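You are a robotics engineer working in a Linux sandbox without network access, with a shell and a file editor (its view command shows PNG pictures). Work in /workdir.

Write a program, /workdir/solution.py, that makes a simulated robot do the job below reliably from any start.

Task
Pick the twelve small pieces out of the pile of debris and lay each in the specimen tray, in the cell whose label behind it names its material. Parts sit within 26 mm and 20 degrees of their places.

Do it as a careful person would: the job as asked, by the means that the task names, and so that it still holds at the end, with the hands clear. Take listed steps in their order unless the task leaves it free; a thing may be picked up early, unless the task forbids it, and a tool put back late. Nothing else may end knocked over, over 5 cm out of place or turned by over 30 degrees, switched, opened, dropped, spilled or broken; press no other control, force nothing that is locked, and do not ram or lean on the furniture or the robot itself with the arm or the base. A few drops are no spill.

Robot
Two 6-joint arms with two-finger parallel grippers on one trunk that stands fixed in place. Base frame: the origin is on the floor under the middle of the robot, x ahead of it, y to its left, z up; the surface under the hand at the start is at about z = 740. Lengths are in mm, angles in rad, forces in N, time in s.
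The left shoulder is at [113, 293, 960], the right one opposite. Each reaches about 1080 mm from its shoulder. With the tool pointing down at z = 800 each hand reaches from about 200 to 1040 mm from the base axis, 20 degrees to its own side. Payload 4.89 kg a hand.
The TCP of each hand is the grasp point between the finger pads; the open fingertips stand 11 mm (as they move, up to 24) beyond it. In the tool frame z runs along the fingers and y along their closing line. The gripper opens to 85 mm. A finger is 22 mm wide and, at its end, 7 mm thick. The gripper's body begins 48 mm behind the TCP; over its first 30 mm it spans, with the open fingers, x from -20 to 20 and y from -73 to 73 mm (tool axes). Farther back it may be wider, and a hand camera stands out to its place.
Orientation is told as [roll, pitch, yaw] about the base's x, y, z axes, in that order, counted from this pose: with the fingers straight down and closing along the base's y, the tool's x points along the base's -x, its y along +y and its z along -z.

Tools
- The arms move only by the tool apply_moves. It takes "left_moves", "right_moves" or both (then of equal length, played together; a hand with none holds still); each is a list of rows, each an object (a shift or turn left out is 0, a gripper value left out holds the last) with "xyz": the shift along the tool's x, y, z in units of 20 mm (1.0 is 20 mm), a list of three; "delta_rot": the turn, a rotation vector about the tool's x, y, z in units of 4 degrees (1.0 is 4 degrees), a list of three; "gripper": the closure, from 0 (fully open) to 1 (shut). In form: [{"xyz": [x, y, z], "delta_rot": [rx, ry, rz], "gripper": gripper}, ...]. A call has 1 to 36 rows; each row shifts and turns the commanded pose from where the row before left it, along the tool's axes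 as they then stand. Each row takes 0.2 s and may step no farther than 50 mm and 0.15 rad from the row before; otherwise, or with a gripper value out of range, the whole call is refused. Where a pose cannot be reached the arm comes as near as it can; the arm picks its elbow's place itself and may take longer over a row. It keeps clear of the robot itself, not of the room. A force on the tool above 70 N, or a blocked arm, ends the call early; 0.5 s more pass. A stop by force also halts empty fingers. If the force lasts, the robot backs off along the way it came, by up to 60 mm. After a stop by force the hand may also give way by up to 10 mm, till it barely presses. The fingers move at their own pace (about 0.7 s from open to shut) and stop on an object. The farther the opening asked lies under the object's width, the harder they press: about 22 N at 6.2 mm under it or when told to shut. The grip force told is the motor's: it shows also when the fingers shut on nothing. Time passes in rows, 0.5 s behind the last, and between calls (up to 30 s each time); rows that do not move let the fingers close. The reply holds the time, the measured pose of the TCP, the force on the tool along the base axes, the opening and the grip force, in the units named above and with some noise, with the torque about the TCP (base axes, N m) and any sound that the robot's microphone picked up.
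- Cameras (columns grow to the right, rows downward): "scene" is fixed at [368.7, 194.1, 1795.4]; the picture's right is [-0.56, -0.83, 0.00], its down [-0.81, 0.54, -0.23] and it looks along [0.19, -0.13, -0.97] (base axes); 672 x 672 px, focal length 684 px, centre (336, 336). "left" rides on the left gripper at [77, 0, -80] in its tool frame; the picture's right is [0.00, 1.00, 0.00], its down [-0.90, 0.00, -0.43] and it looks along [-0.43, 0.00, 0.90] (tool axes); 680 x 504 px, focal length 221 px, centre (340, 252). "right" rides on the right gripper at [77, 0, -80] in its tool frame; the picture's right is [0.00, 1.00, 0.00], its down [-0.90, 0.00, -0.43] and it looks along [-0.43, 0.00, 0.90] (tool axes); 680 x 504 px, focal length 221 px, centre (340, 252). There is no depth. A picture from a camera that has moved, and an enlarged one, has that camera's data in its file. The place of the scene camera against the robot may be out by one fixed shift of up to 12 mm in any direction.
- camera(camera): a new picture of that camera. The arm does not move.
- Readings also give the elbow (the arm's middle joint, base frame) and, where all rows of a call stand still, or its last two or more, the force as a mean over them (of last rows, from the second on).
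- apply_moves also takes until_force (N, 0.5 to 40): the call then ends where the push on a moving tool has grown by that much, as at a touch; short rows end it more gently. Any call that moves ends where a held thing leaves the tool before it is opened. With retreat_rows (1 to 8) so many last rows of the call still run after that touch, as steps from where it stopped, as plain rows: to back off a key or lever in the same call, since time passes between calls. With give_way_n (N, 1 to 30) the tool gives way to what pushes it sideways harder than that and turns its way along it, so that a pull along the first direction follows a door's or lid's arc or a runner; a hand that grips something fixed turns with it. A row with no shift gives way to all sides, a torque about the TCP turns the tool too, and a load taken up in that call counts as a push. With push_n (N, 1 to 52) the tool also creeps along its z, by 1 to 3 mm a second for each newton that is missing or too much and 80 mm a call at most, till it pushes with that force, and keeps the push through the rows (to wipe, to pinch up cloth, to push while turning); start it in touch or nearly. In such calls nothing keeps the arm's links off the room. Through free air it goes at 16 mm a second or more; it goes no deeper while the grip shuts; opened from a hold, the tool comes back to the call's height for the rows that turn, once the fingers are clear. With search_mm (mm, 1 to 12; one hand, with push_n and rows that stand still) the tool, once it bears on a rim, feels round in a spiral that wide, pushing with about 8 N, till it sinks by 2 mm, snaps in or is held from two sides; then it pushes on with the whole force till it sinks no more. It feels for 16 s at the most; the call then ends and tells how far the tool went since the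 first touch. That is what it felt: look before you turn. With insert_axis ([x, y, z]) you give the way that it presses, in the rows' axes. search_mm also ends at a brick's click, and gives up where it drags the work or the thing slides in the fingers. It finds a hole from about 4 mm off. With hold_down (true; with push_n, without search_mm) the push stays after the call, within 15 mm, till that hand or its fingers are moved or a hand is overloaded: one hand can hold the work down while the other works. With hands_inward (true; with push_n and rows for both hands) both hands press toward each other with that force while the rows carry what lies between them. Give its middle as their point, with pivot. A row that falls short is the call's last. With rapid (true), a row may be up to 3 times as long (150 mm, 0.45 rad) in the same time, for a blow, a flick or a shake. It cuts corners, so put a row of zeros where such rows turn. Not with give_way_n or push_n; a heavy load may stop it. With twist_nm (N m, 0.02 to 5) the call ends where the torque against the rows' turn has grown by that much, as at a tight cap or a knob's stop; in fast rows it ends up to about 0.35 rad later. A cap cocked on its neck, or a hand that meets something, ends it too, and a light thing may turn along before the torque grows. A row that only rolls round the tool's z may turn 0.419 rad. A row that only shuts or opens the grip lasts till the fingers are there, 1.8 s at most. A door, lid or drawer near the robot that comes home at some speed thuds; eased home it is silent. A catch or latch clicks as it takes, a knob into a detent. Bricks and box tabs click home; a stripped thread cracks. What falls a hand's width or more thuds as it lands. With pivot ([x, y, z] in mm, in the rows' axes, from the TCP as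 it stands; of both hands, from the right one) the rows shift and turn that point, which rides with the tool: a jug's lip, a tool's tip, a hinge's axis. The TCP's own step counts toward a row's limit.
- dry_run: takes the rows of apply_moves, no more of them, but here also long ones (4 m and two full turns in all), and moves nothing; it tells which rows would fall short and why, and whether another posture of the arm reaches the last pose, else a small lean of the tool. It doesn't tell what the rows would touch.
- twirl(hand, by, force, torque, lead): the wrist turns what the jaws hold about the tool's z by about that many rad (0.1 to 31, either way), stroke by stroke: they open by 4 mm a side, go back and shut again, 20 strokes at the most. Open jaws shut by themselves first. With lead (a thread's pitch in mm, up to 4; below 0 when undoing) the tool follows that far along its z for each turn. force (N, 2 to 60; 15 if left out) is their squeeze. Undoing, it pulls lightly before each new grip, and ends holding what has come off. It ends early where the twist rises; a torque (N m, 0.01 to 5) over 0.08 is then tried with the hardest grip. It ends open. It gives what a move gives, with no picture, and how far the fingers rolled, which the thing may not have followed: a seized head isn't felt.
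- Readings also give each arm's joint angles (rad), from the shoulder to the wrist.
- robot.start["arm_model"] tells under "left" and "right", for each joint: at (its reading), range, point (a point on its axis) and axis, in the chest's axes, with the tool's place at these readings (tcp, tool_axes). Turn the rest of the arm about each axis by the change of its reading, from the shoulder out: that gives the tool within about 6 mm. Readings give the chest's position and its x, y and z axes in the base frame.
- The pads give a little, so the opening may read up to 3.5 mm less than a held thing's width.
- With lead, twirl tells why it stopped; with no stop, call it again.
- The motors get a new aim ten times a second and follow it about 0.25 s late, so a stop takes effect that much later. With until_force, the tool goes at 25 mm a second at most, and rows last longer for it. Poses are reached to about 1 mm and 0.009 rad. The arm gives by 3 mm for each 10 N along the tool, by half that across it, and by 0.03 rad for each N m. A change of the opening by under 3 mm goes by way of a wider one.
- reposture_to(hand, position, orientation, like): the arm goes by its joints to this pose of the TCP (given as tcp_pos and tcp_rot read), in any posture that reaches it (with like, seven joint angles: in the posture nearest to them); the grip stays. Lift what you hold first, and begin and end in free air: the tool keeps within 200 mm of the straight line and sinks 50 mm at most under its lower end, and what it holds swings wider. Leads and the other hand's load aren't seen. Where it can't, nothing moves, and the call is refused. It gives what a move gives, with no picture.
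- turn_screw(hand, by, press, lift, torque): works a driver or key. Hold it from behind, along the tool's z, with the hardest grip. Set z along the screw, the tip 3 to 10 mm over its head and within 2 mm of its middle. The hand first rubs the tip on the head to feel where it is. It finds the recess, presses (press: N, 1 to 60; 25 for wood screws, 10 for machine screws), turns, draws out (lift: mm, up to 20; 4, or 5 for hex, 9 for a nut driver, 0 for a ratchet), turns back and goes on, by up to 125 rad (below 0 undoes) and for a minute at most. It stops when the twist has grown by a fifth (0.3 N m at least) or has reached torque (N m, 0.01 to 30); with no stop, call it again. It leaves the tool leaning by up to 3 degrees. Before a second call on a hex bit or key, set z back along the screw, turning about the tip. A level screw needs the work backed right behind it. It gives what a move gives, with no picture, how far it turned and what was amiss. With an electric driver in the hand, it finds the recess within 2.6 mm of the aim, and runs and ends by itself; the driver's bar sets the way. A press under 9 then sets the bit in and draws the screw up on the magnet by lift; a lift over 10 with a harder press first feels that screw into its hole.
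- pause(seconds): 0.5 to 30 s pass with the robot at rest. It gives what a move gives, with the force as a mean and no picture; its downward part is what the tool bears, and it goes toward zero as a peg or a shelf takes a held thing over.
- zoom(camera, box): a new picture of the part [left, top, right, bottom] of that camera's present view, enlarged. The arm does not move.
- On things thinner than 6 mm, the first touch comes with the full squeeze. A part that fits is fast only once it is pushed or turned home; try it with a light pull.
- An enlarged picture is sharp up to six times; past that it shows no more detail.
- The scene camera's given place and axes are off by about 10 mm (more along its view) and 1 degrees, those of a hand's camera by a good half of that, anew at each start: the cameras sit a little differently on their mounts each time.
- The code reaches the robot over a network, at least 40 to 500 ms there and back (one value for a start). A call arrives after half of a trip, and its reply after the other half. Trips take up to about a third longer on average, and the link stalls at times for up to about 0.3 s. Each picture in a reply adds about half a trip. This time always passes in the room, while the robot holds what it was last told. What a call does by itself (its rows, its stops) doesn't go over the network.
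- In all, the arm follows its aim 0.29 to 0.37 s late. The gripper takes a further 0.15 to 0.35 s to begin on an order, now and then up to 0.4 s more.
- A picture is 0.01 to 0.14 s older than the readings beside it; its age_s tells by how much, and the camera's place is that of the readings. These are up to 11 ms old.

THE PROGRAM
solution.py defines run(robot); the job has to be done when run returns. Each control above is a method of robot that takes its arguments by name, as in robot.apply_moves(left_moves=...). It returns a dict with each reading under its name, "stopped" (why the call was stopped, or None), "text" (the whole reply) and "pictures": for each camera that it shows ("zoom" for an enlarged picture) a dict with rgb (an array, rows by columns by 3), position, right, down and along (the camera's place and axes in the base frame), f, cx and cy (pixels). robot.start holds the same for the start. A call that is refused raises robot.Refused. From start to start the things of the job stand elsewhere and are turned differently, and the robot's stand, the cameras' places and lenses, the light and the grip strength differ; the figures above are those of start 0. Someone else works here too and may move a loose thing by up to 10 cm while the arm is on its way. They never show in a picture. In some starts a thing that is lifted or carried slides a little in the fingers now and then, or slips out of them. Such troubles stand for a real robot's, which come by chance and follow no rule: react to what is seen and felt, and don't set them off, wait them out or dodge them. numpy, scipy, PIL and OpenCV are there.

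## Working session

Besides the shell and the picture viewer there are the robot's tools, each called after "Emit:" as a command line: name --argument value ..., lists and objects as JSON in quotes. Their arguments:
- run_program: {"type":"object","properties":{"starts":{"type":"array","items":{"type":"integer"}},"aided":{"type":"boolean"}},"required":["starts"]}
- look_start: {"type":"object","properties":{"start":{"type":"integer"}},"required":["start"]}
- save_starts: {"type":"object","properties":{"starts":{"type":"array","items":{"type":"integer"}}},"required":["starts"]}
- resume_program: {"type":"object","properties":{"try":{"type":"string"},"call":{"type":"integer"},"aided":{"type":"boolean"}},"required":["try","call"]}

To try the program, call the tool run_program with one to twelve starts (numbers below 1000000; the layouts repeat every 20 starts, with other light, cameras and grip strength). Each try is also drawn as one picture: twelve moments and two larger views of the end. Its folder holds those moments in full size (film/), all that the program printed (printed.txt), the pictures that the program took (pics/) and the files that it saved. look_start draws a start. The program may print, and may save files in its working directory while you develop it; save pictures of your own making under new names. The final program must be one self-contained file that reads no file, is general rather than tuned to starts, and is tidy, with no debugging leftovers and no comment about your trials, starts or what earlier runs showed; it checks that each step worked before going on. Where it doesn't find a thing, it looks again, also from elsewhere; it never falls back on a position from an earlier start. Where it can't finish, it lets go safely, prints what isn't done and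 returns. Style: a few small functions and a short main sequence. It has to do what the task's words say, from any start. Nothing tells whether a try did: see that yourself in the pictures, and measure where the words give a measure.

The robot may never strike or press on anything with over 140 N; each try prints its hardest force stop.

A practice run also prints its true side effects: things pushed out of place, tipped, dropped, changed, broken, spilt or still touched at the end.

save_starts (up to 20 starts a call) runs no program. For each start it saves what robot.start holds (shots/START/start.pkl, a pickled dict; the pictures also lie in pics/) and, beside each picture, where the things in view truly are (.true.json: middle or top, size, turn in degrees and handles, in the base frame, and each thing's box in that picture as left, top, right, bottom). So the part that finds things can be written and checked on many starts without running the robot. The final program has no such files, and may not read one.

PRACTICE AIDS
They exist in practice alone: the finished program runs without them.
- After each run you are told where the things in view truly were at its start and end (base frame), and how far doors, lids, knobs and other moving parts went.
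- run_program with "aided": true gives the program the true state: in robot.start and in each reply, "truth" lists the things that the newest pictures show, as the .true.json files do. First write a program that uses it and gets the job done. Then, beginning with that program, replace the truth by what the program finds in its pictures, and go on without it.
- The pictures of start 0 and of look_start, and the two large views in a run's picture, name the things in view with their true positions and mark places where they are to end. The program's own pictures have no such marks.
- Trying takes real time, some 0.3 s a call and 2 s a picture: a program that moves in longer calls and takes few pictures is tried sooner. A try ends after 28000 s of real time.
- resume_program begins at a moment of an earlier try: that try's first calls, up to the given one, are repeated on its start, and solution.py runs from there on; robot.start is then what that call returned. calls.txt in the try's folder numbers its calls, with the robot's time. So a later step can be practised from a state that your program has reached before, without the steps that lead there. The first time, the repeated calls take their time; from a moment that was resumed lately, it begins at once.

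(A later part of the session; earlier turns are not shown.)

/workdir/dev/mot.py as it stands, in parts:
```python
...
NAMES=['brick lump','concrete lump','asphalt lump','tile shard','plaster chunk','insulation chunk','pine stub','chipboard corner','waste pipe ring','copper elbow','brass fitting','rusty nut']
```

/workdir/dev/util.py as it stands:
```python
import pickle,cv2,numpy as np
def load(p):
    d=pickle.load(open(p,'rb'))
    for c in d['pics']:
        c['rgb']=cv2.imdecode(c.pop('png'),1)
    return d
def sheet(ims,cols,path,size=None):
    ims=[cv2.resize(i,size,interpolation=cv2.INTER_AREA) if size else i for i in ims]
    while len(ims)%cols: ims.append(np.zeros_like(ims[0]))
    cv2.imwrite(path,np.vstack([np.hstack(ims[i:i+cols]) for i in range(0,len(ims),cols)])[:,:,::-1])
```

View /workdir/dev/a.png

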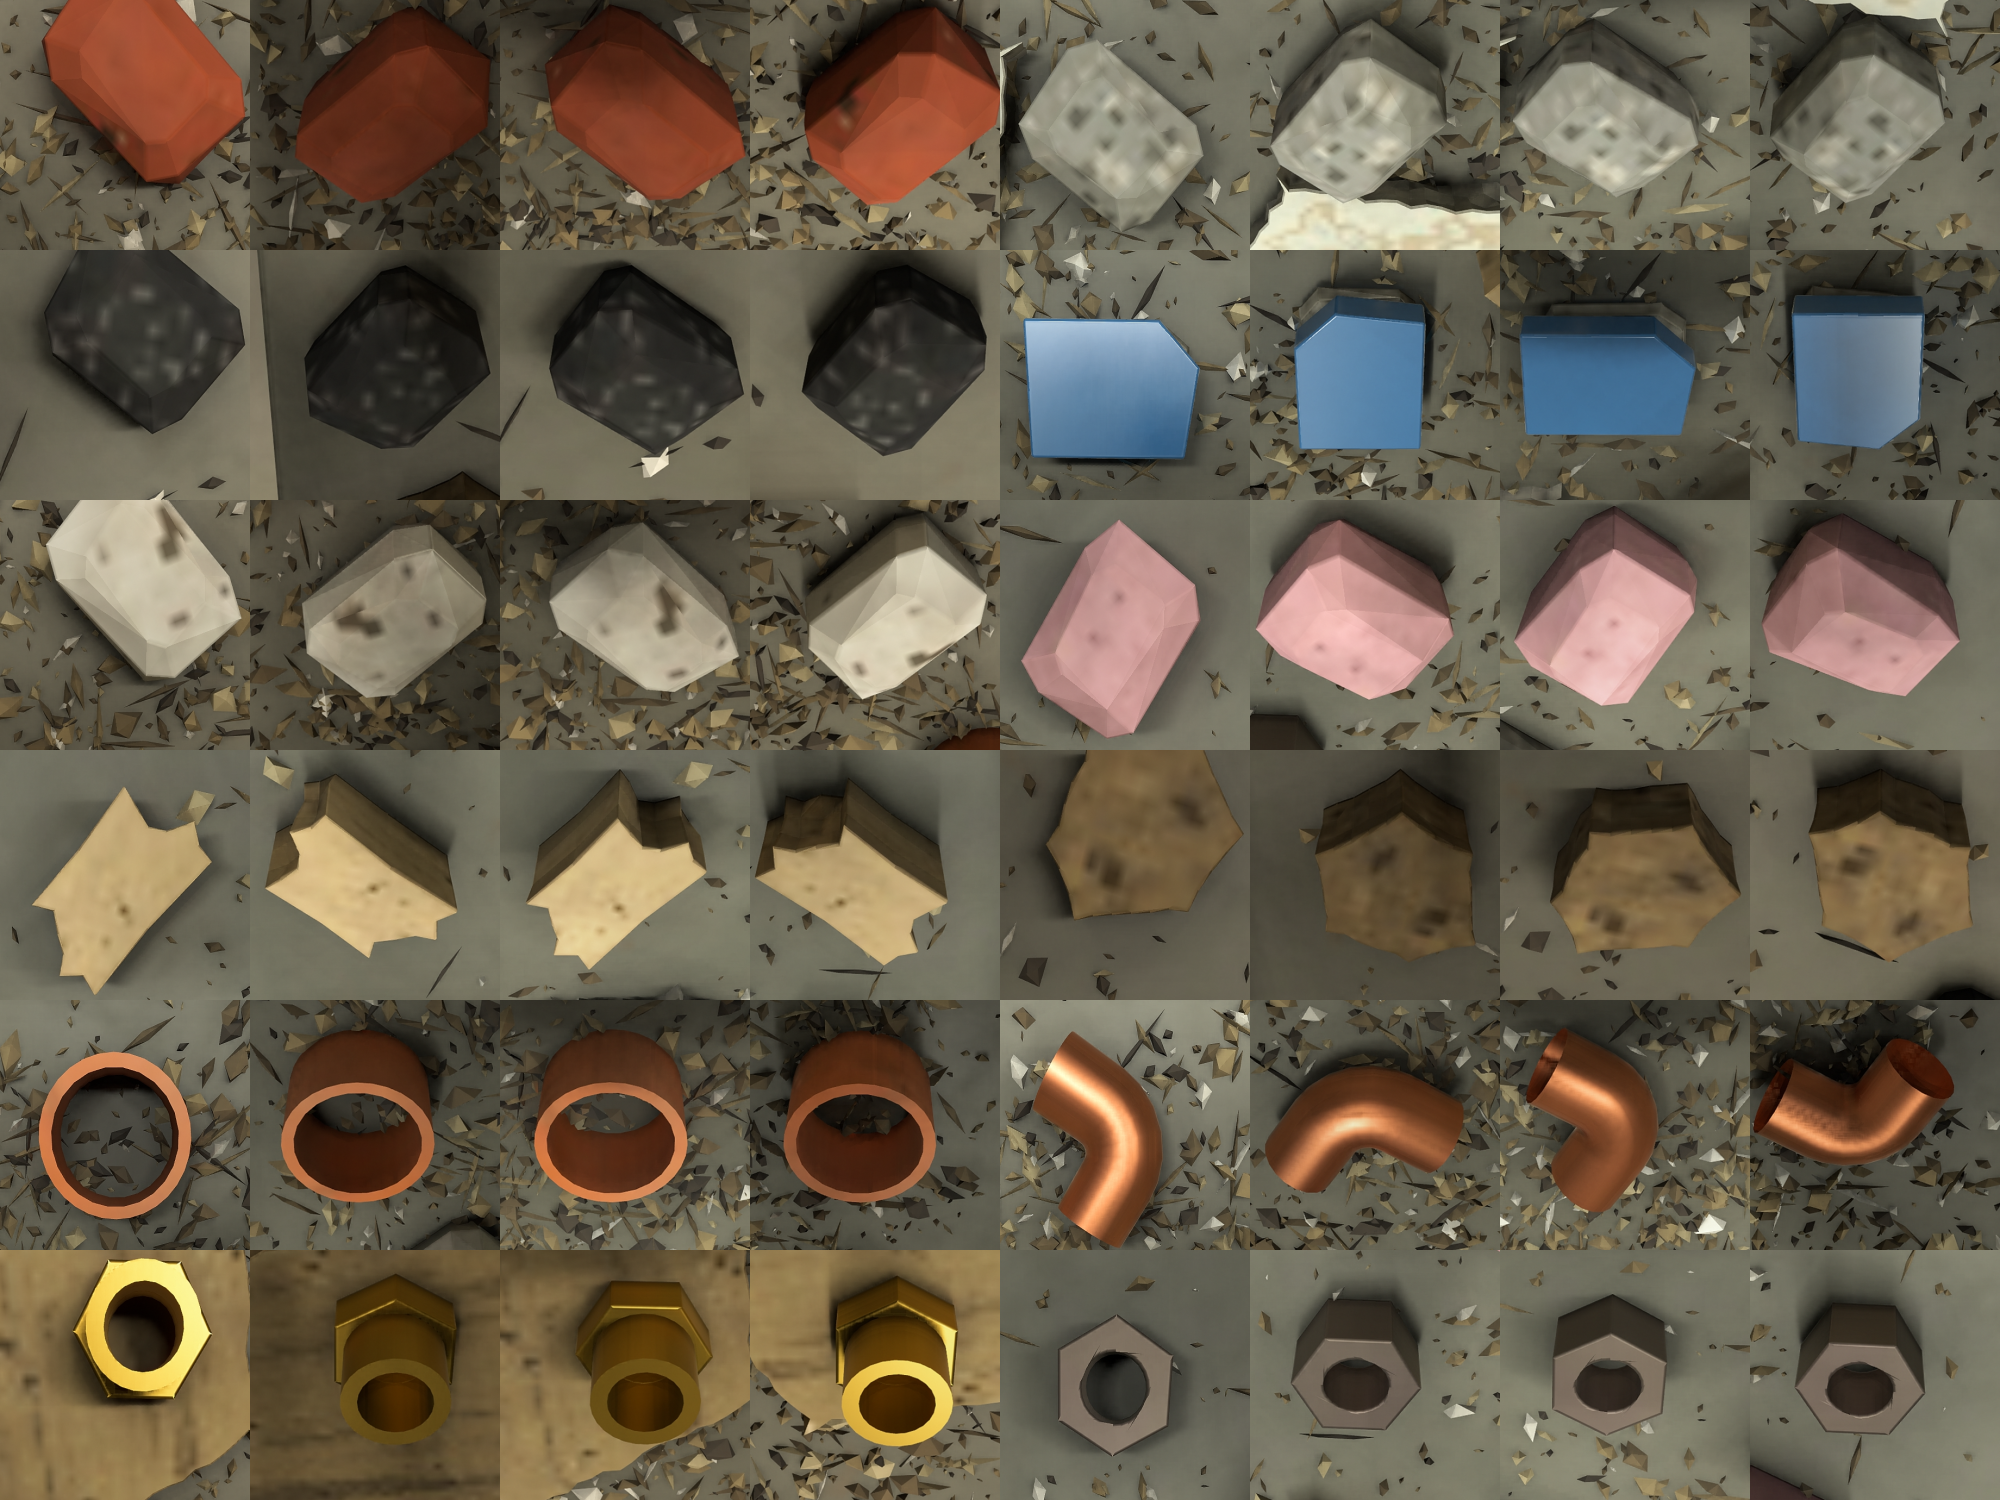

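View /workdir/dev/b.png

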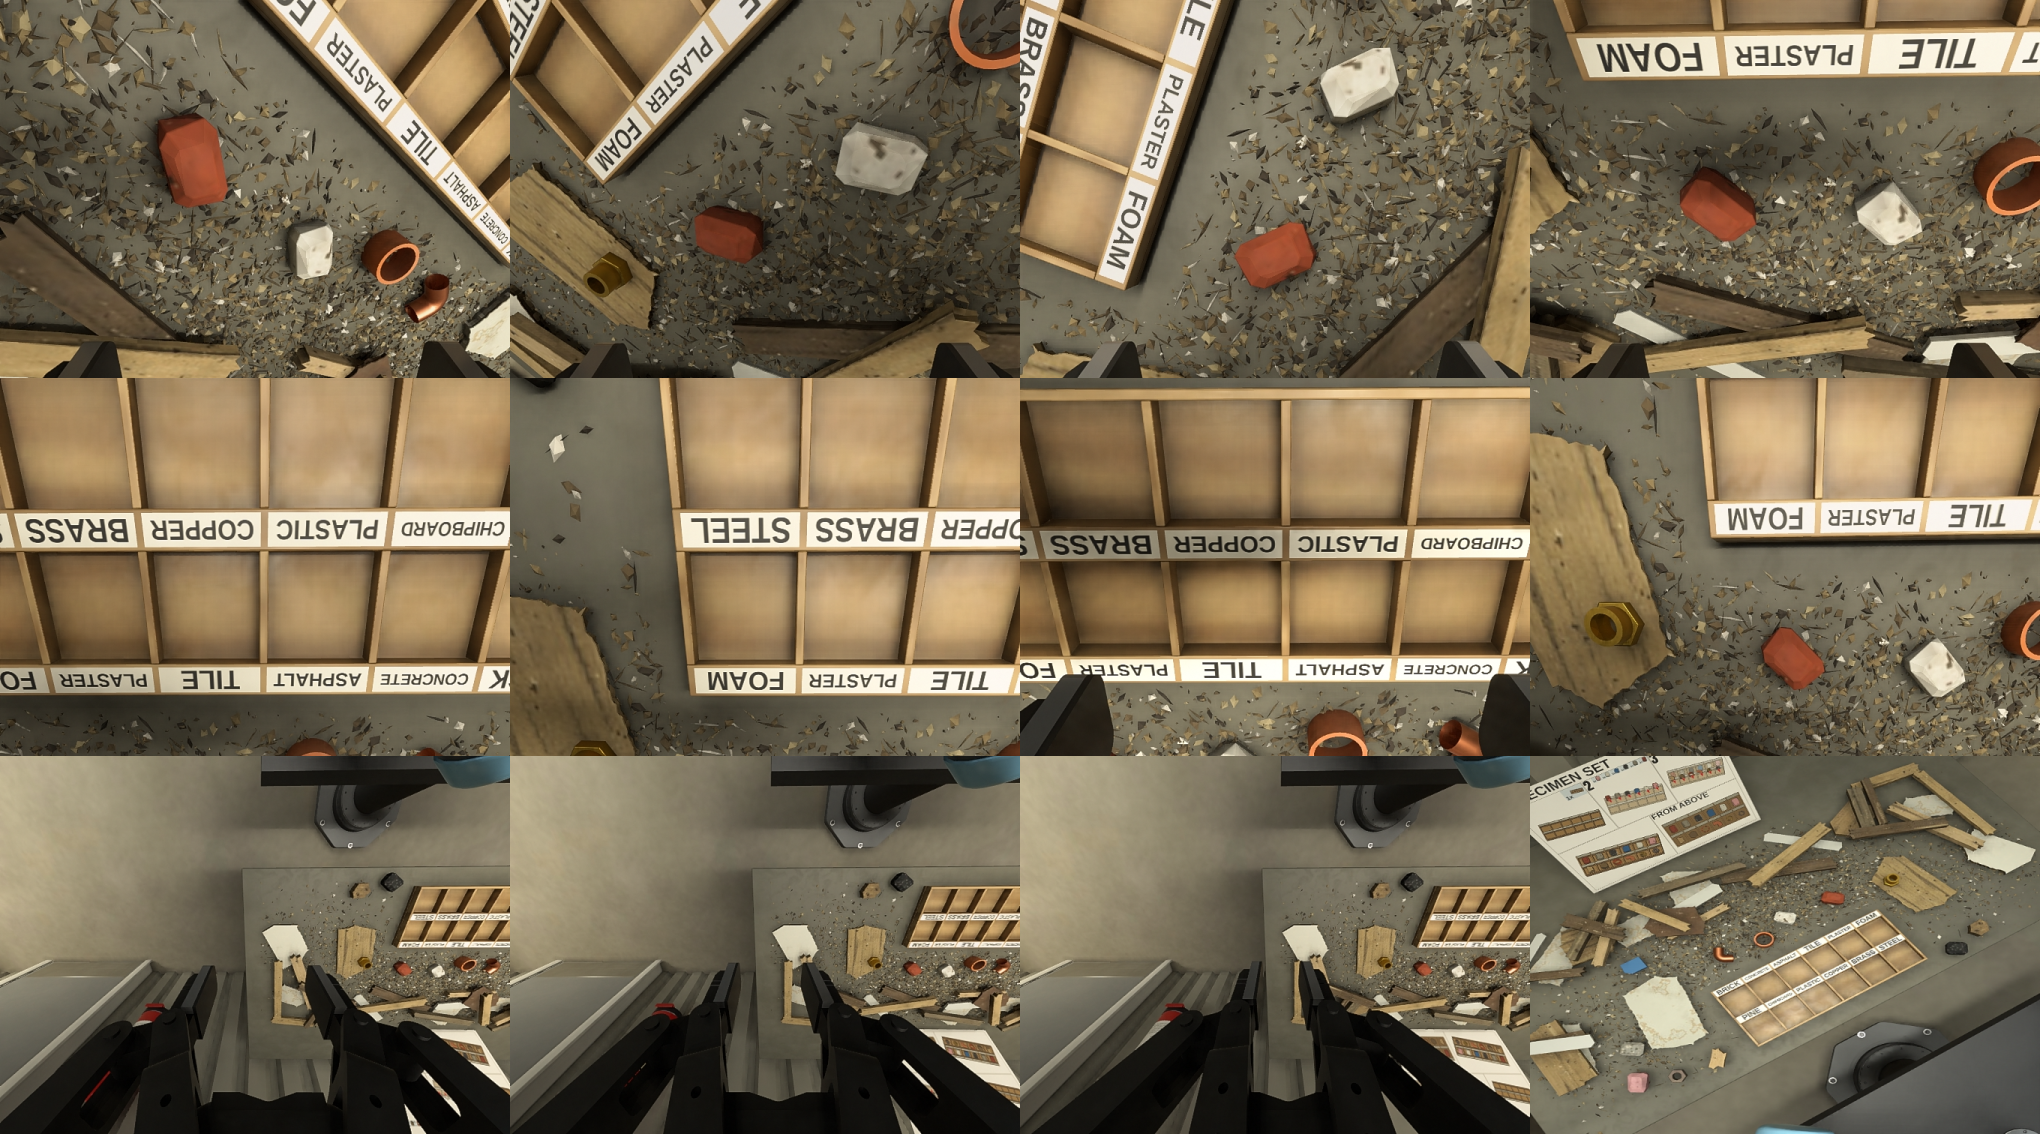

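```bash
cd /workdir/dev; cat > cal.py <<'E'
import numpy as np, cv2, itertools
from scipy.spatial.transform import Rotation as Rot
from scipy.optimize import least_squares
def axes(c): return np.array([c['right'],c['down'],c['along']],float).T
def corrected(c,m):
    A=Rot.from_matrix(axes(c)).as_matrix()
    B=A@Rot.from_rotvec(m[3:6]).as_matrix()
    return dict(c,position=c['position']+A@m[:3],right=B[:,0],down=B[:,1],along=B[:,2],f=c['f'])
def proj(c,P):
    d=(np.asarray(P,float)-c['position'])@axes(c)
    return d[...,:2]/d[...,2:]*c['f']+[c['cx']-.5,c['cy']-.5]
def rays(c,uv):
    d=np.c_[(uv-[c['cx']-.5,c['cy']-.5])/c['f'],np.ones(len(uv))]@axes(c).T
    return d/np.linalg.norm(d,axis=1)[:,None]
def ortho(c,centre,half,mm,z=None):
    n=int(2*half/mm); g=(np.arange(n)-n/2)*mm
    X,Y=np.meshgrid(centre[0]+g,centre[1]+g)
    P=np.dstack([X,Y,np.full_like(X,centre[2] if z is None else z)])
    uv=proj(c,P).astype(np.float32)
    return cv2.remap(c['rgb'],uv,None,cv2.INTER_LINEAR),P
def matches(pics,centre,half=170,mm=.6):
    sift=cv2.SIFT_create(2500,enable_precise_upscale=True); F=[]
    for c in pics:
        im,P=ortho(c,centre,half,mm)
        k,d=sift.detectAndCompute(cv2.cvtColor(im,cv2.COLOR_RGB2GRAY),cv2.erode(np.uint8(im.any(2)),np.ones((9,9))))
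        xy=P[0,0,:2]+np.array([p.pt for p in k])*mm
        F.append((xy,d,proj(c,np.c_[xy,np.full(len(xy),centre[2])])))
    M=[]
    for i,j in itertools.combinations(range(len(pics)),2):
        near=np.uint8(np.linalg.norm(F[i][0][:,None]-F[j][0],axis=2)<45)
        m=cv2.BFMatcher().knnMatch(F[i][1],F[j][1],2,mask=near)
        m=np.array([(a[0].queryIdx,a[0].trainIdx) for a in m if len(a)==2 and a[0].distance<.7*a[1].distance])
        if len(m)>10: M.append((i,j,F[i][2][m[:,0]],F[j][2][m[:,1]]))
    return M
def gaps(m,pics,M,pts=False):
    C=[corrected(c,m) for c in pics]; out=[];PP=[]
    for i,j,a,b in M:
        u,v=rays(C[i],a),rays(C[j],b); n=np.cross(u,v); base=C[j]['position']-C[i]['position']
        nn=np.linalg.norm(n,axis=1)
        out.append(n@base/nn)
        PP.append(C[i]['position']+u*((np.cross(base,v)*n).sum(1)/nn**2)[:,None])
    return np.vstack(PP) if pts else np.concatenate(out)
def calibrate(pics,M):
    m=np.zeros(6)
    for s in (3,.3):
        m=least_squares(gaps,m,args=(pics,M),loss='cauchy',f_scale=s,x_scale=[1,1,1,.003,.003,.003]).x
    return m
if __name__=='__main__':
    from util import *
    import time,pickle
    d=load('../runs/004_start0/data.pkl'); mounts={}
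    for h,s in (('right',-1),('left',1)):
        pics=[c for c in d['pics'] if c['tag'][0]=='calib' and c['cam']==h]
        for sub in ([0,1,2,3,4,5],[1,2,3,4],[0,1,4],[1,2,3]):
            t=time.time(); pp=[pics[i] for i in sub]
            M=matches(pp,[600,50+s*100,740]); m=calibrate(pp,M); g=gaps(m,pp,M); P=gaps(m,pp,M,1)[abs(g)<.4]
            print(h,len(g),m[:3].round(2),np.degrees(m[3:]).round(3),np.median(abs(g)).round(3),np.percentile(P[:,2],[5,25,50,75]).round(2),round(time.time()-t,1))
            mounts.setdefault(h,m)
        pp=list(pics); M=matches(pp,[600,50+s*100,740])
        for n in {c['tag'][0] for c in d['pics'] if c['cam']==h and c['tag'][0] in d['truth']}:
            q=[c for c in d['pics'] if c['tag'][0]==n]
            M+=[(i+len(pp),j+len(pp),a,b) for i,j,a,b in matches(q,[*d['truth'][n]['centre'][:2],740],70,.25)]; pp+=q
        m=calibrate(pp,M); g=gaps(m,pp,M); P=gaps(m,pp,M,1)[abs(g)<.4]
        print('all',len(g),m[:3].round(2),np.degrees(m[3:]).round(3),np.median(abs(g)).round(3),np.percentile(P[:,2],[5,25,50,75]).round(2))
        mounts[h]=m
    pickle.dump(mounts,open('mounts0.pkl','wb'))
E
python3 cal.py
```

```text
right 3350 [  0.3  -59.63 248.32] [  0.887  19.018 -54.403] 0.647 [735.39 739.09 741.8  743.26] 6.8
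right 1283 [  0.54 -61.23 253.81] [  4.488 -13.191  43.989] 0.213 [735.08 738.47 740.02 743.  ] 1.9
right 825 [  2.59 -61.07 247.66] [ -8.953 -13.415  32.498] 0.499 [724.62 727.99 732.84 736.28] 1.0
right 514 [ -0.55 -60.61 258.05] [ -2.511 -21.946  51.399] 0.19 [737.18 738.73 741.42 746.56] 1.2
all 5618 [-2.9   5.44 10.52] [-0.202 -0.474  0.179] 0.247 [739.36 740.39 741.55 763.75]
left 3380 [ -0.68 -65.15 255.15] [  14.577   32.878 -111.199] 0.721 [732.25 738.07 740.17 744.33] 4.4
left 1258 [  3.3  -61.97 247.  ] [ -2.174 -42.808 -11.079] 0.447 [740.92 743.2  743.93 745.65] 2.1
left 822 [ 1.6000e-01 -6.2770e+01  2.4626e+02] [ 11.175 -29.022  50.711] 0.217 [745.13 746.26 749.19 751.38] 1.0
left 552 [-1.6000e-01 -6.1250e+01  2.5023e+02] [ 16.021 -39.953  13.147] 0.136 [741.35 741.93 742.21 742.42] 1.2
all 7469 [  3.34   1.07 -10.01] [ 0.093  0.325 -0.482] 0.309 [739.83 740.79 742.45 764.34]
```

```bash
cd /workdir/dev; python3 - <<'E'
s=open('cal.py').read()
s=s.replace("out.append(n@base/nn)","out.append(250*(n@base)/np.hypot(np.linalg.norm(np.cross(u,base),axis=1),np.linalg.norm(np.cross(v,base),axis=1)))")
s=s.replace("if c['tag'][0]=='calib' and","if c['tag'][0] in('calib','tray') and").replace("([0,1,2,3,4,5],[1,2,3,4],[0,1,4],[1,2,3])","([0,1,2,3,4,5,6,7,9],[1,2,3,4,6,9],[0,1,4,6,9],[1,2,3,9])")
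open('cal.py','w').write(s)
E
python3 cal.py
```

```text
right 6798 [-2.91  5.45 10.96] [-0.168 -0.441  0.096] 0.116 [739.05 740.54 763.28 763.91] 6.9
right 2931 [-3.41  5.37 10.96] [-0.174 -0.334  0.091] 0.095 [738.68 740.16 762.47 763.87] 3.2
right 2223 [-2.91  5.53 10.61] [-0.173 -0.444  0.033] 0.1 [738.34 739.99 744.01 763.88] 3.2
right 1242 [-2.96  4.97 11.58] [-0.164 -0.441  0.143] 0.084 [738.92 740.06 741.86 763.51] 3.0
all 10066 [-3.14  5.39 10.94] [-0.18  -0.4    0.125] 0.13 [739.2  740.46 763.08 763.87]
left 6965 [ 3.35  0.84 -9.69] [ 0.069  0.327 -0.49 ] 0.13 [739.78 741.88 764.04 764.45] 11.5
left 2820 [ 3.25  0.62 -9.44] [ 0.046  0.334 -0.447] 0.118 [739.93 741.71 764.13 764.41] 5.4
left 2133 [ 3.25  0.97 -9.16] [ 0.118  0.334 -0.46 ] 0.132 [738.92 741.29 763.45 764.2 ] 1.5
left 1316 [ 3.71  0.54 -9.03] [ 0.067  0.195 -0.251] 0.087 [739.7  740.86 763.62 764.24] 1.5
all 12265 [ 3.25  0.85 -9.77] [ 0.068  0.351 -0.496] 0.17 [739.84 741.23 763.91 764.42]
```

```bash
cd /workdir/dev; cat > cal2.py <<'E'
from cal import *
from util import *
import pickle
d=load('../runs/004_start0/data.pkl'); mounts=pickle.load(open('mounts0.pkl','rb'))
for h,s in (('right',-1),('left',1)):
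    pp=[c for c in d['pics'] if c['tag'][0] in('calib','tray') and c['cam']==h]; M=matches(pp,[600,50+s*100,740])
    def g2(m,use):
        m=m*use
        def un(c,a):
            x=(a-[c['cx']-.5,c['cy']-.5])/c['f']; x=x*(1+m[6]+m[7]*(x**2).sum(1)[:,None]); return x*c['f']+[c['cx']-.5,c['cy']-.5]
        q=[dict(c,position=c['position']) for c in pp]
        return gaps(m[:6],q,[(i,j,un(pp[i],a),un(pp[j],b)) for i,j,a,b in M])
    for use in ([1]*6+[0,0],[1]*6+[1,0],[1]*6+[1,1]):
        r=least_squares(g2,np.r_[mounts[h],0,0],args=(np.array(use),),loss='cauchy',f_scale=.3,x_scale=[1,1,1,.003,.003,.003,.003,.003])
        print(h,r.x.round(4),np.median(abs(r.fun)).round(3))
    k=0;T=np.zeros((10,10))
    for i,j,a,b in M: T[i,j]=np.median(r.fun[k:k+len(a)]); k+=len(a)
    print(T.round(2))
pp=[corrected(c,mounts[c['cam']]) for c in d['pics'] if c['tag'][0]=='tray']
ims=[ortho(c,[450,50,764],220,.25)[0] for c in (pp[0],pp[1],pp[5])]
im=ims[0].copy(); im[:500]=ims[1][:500]; im[1260:]=ims[2][1260:]
im=im[:,480:1280].transpose(1,0,2)[::-1,::-1].copy()
cv2.imwrite('a.png',im[:,:,::-1])
w=im.min(2)>185
n,l,st,ce=cv2.connectedComponentsWithStats(np.uint8(w))
for s_ in st[1:]:
    if s_[2]>200 and s_[3]>40: print('y %.1f..%.1f x %.1f..%.1f'%(220-(s_[0]+.5)*.25,220-(s_[0]+s_[2]+.5)*.25,100-(s_[1]+.5)*.25,100-(s_[1]+s_[3]+.5)*.25))
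E
python3 cal2.py; grep -h -o '"name": "specimen tray"[^}]*' ../shots/*/pics/*.true.json | sort | uniq | head
```

```text
right [-2.89210e+00  5.46720e+00  1.09753e+01 -2.80000e-03 -7.80000e-03
  1.80000e-03  0.00000e+00  0.00000e+00] 0.109
right [-2.88230e+00  5.46570e+00  1.08137e+01 -2.80000e-03 -7.80000e-03
  1.80000e-03 -8.00000e-04  0.00000e+00] 0.109
right [-2.87460e+00  5.40470e+00  1.10794e+01 -3.10000e-03 -7.90000e-03
  1.80000e-03 -0.00000e+00  1.30000e-03] 0.108
[[ 0.    0.11  0.11 -0.03  0.12  0.14 -0.02 -0.06 -0.05  0.05]
 [ 0.    0.    0.07  0.    0.16  0.27  0.1   0.04  0.01  0.12]
 [ 0.    0.    0.    0.05 -0.04  0.1   0.06  0.03  0.04  0.03]
 [ 0.    0.    0.    0.    0.14  0.15  0.1  -0.04  0.    0.05]
 [ 0.    0.    0.    0.    0.    0.22  0.14 -0.03  0.05  0.01]
 [ 0.    0.    0.    0.    0.    0.   -0.01 -0.1  -0.06  0.1 ]
 [ 0.    0.    0.    0.    0.    0.    0.   -0.07 -0.09  0.05]
 [ 0.    0.    0.    0.    0.    0.    0.    0.   -0.04 -0.04]
 [ 0.    0.    0.    0.    0.    0.    0.    0.    0.   -0.01]
 [ 0.    0.    0.    0.    0.    0.    0.    0.    0.    0.  ]]
left [ 3.3315e+00  8.2780e-01 -9.7427e+00  1.1000e-03  5.8000e-03 -8.8000e-03
  0.0000e+00  0.0000e+00] 0.124
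left [ 3.3280e+00  8.2400e-01 -9.8242e+00  1.1000e-03  5.9000e-03 -8.8000e-03
 -4.0000e-04  0.0000e+00] 0.125
left [ 3.3230e+00  7.5650e-01 -9.5952e+00  8.0000e-04  5.9000e-03 -8.8000e-03
  2.0000e-04  1.2000e-03] 0.125
[[ 0.    0.02  0.17 -0.13  0.08  0.02  0.11 -0.02  0.1  -0.31]
 [ 0.    0.    0.09  0.01  0.11  0.06  0.05  0.04  0.07  0.08]
 [ 0.    0.    0.    0.06 -0.04 -0.01 -0.03  0.12  0.04 -0.13]
 [ 0.    0.    0.    0.    0.1   0.01  0.04 -0.12 -0.    0.2 ]
 [ 0.    0.    0.    0.    0.    0.03 -0.04  0.07  0.03  0.03]
 [ 0.    0.    0.    0.    0.    0.    0.02  0.14 -0.   -0.15]
 [ 0.    0.    0.    0.    0.    0.    0.    0.13  0.09 -0.22]
 [ 0.    0.    0.    0.    0.    0.    0.    0.    0.09 -0.16]
 [ 0.    0.    0.    0.    0.    0.    0.    0.    0.   -0.19]
 [ 0.    0.    0.    0.    0.    0.    0.    0.    0.    0.  ]]
y 199.1..136.1 x 82.4..66.1
y 132.1..69.1 x 82.4..66.1
y 65.1..2.4 x 82.1..66.1
y -135.6..-198.6 x 81.9..66.1
y 199.4..136.1 x 0.1..-16.1
y 132.4..69.1 x 0.1..-16.1
y 65.1..2.1 x 0.1..-15.9
y -1.9..-64.9 x 0.1..-15.9
y -68.9..-131.9 x 0.1..-16.1
y -135.6..-198.9 x 0.1..-16.1
"name": "specimen tray", "centre": [650.0, 0.0, 752.0], "size": [407.0, 169.0, 24.0], "yaw": -90.0, "tilt": 0, "foot_top_z": [740.0, 764.0], "box": [0, 210, 293, 308]
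"name": "specimen tray", "centre": [650.0, 0.0, 752.0], "size": [407.0, 169.0, 24.0], "yaw": -90.0, "tilt": 0, "foot_top_z": [740.0, 764.0], "box": [225, 322, 462, 447]
"name": "specimen tray", "centre": [650.0, 0.0, 752.0], "size": [407.0, 169.0, 24.0], "yaw": -90.0, "tilt": 0, "foot_top_z": [740.0, 764.0], "box": [332, 189, 642, 298]
"name": "specimen tray", "centre": [700.0, -50.0, 752.0], "size": [407.0, 169.0, 24.0], "yaw": -90.0, "tilt": 0, "foot_top_z": [740.0, 764.0], "box": [16, 226, 293, 316]
"name": "specimen tray", "centre": [700.0, -50.0, 752.0], "size": [407.0, 169.0, 24.0], "yaw": -90.0, "tilt": 0, "foot_top_z": [740.0, 764.0], "box": [19, 179, 290, 273]
"name": "specimen tray", "centre": [700.0, -50.0, 752.0], "size": [407.0, 169.0, 24.0], "yaw": -90.0, "tilt": 0, "foot_top_z": [740.0, 764.0], "box": [262, 229, 361, 420]
"name": "specimen tray", "centre": [700.0, -50.0, 752.0], "size": [407.0, 169.0, 24.0], "yaw": -90.0, "tilt": 0, "foot_top_z": [740.0, 764.0], "box": [294, 297, 464, 483]
"name": "specimen tray", "centre": [700.0, -50.0, 752.0], "size": [407.0, 169.0, 24.0], "yaw": -90.0, "tilt": 0, "foot_top_z": [740.0, 764.0], "box": [313, 217, 542, 300]
"name": "specimen tray", "centre": [700.0, -50.0, 752.0], "size": [407.0, 169.0, 24.0], "yaw": -90.0, "tilt": 0, "foot_top_z": [740.0, 764.0], "box": [366, 259, 622, 341]
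"name": "specimen tray", "centre": [749.0, 0.0, 752.0], "size": [407.0, 169.0, 24.0], "yaw": -90.0, "tilt": 0, "foot_top_z": [740.0, 764.0], "box": [259, 292, 380, 475]
```

View /workdir/dev/a.png

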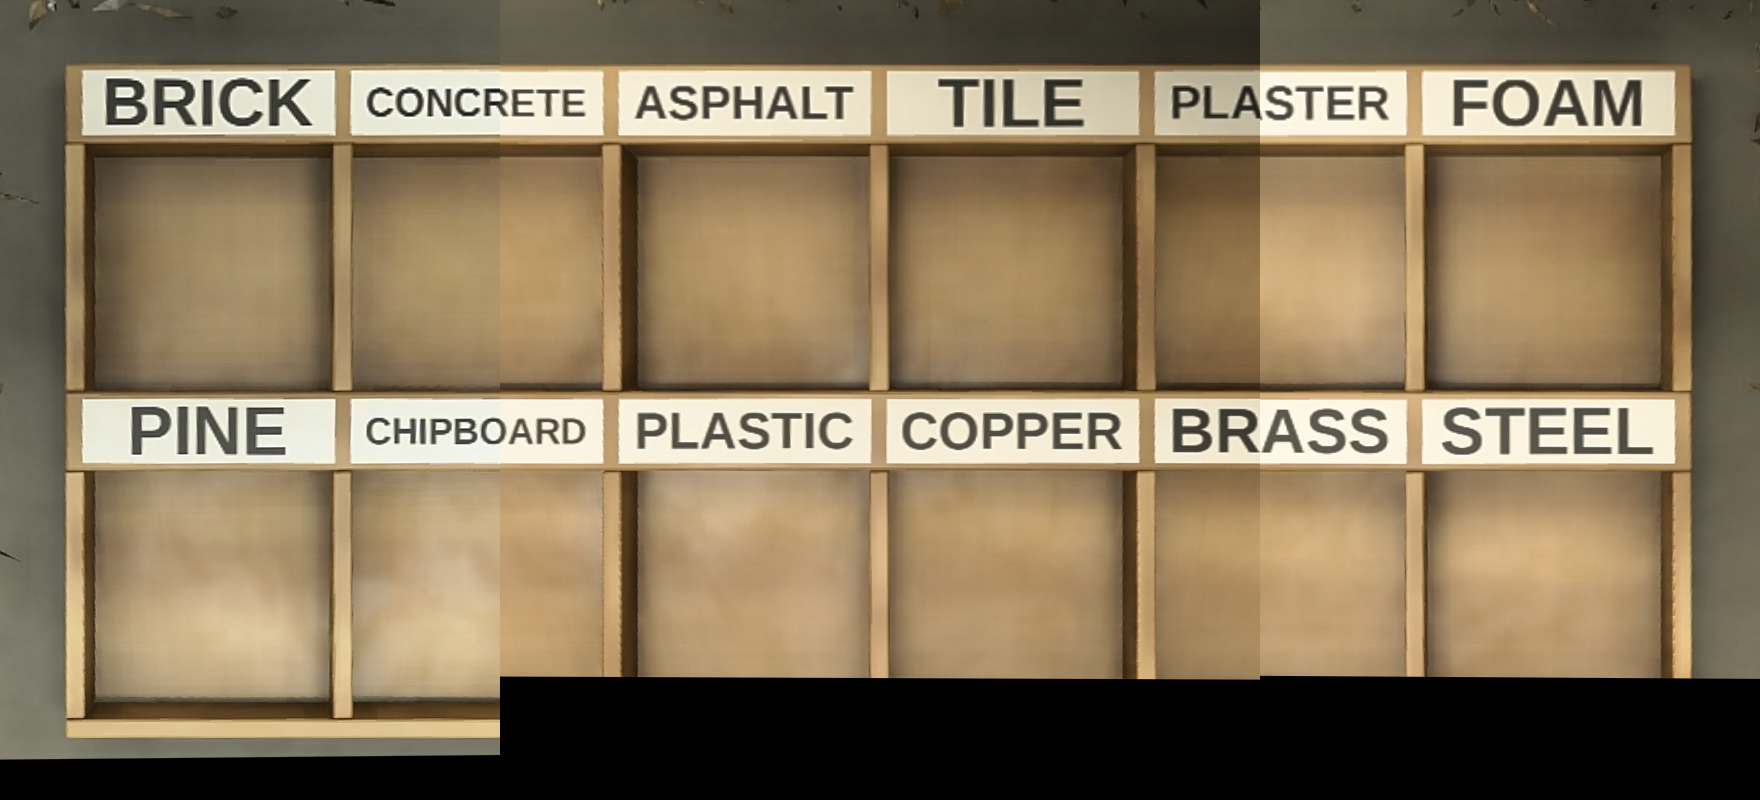

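```bash
cd /workdir/dev; cat > own.py <<'E'
from cal import *
from util import *
from mot import NAMES
import pickle
d=load('../runs/004_start0/data.pkl'); mounts=pickle.load(open('mounts0.pkl','rb'))
ims=[]
for n in NAMES:
    t=d['truth'][n]; c=[corrected(c,mounts[c['cam']]) for c in d['pics'] if c['tag'][0]==n][0]
    z=t['foot_top_z'][1] if not('lump' in n or 'chunk' in n or 'elbow' in n) else t['centre'][2]+(5 if 'elbow' not in n else 0)
    g=(np.arange(480)-240)/8; X,Y=np.meshgrid(g,-g)
    R=Rot.from_euler('z',t['yaw'],degrees=True).as_matrix()
    P=np.dstack([X,Y,0*X])@R.T+[*t['centre'][:2],z]
    im=cv2.remap(c['rgb'],proj(c,P).astype(np.float32),None,cv2.INTER_LINEAR)
    for k in range(0,480,40):
        for l in range(0,480,40): cv2.circle(im,(k,l),2 if k==240 or l==240 else 1,(0,255,255),-1)
    ims.append(im)
sheet(ims,4,'a.png')
im=cv2.imread('../runs/002_start0/pics/001_zoom.png')
src=np.float32([[82,456],[716,86],[815,346],[219,702]])*.672
Hm=cv2.getPerspectiveTransform(src,np.float32([[0,0],[407,0],[407,169],[0,169]])*4)
cv2.imwrite('b.png',cv2.warpPerspective(im,Hm,(407*4,169*4),flags=cv2.INTER_CUBIC))
E
python3 own.py
```

```text
(no output)
```

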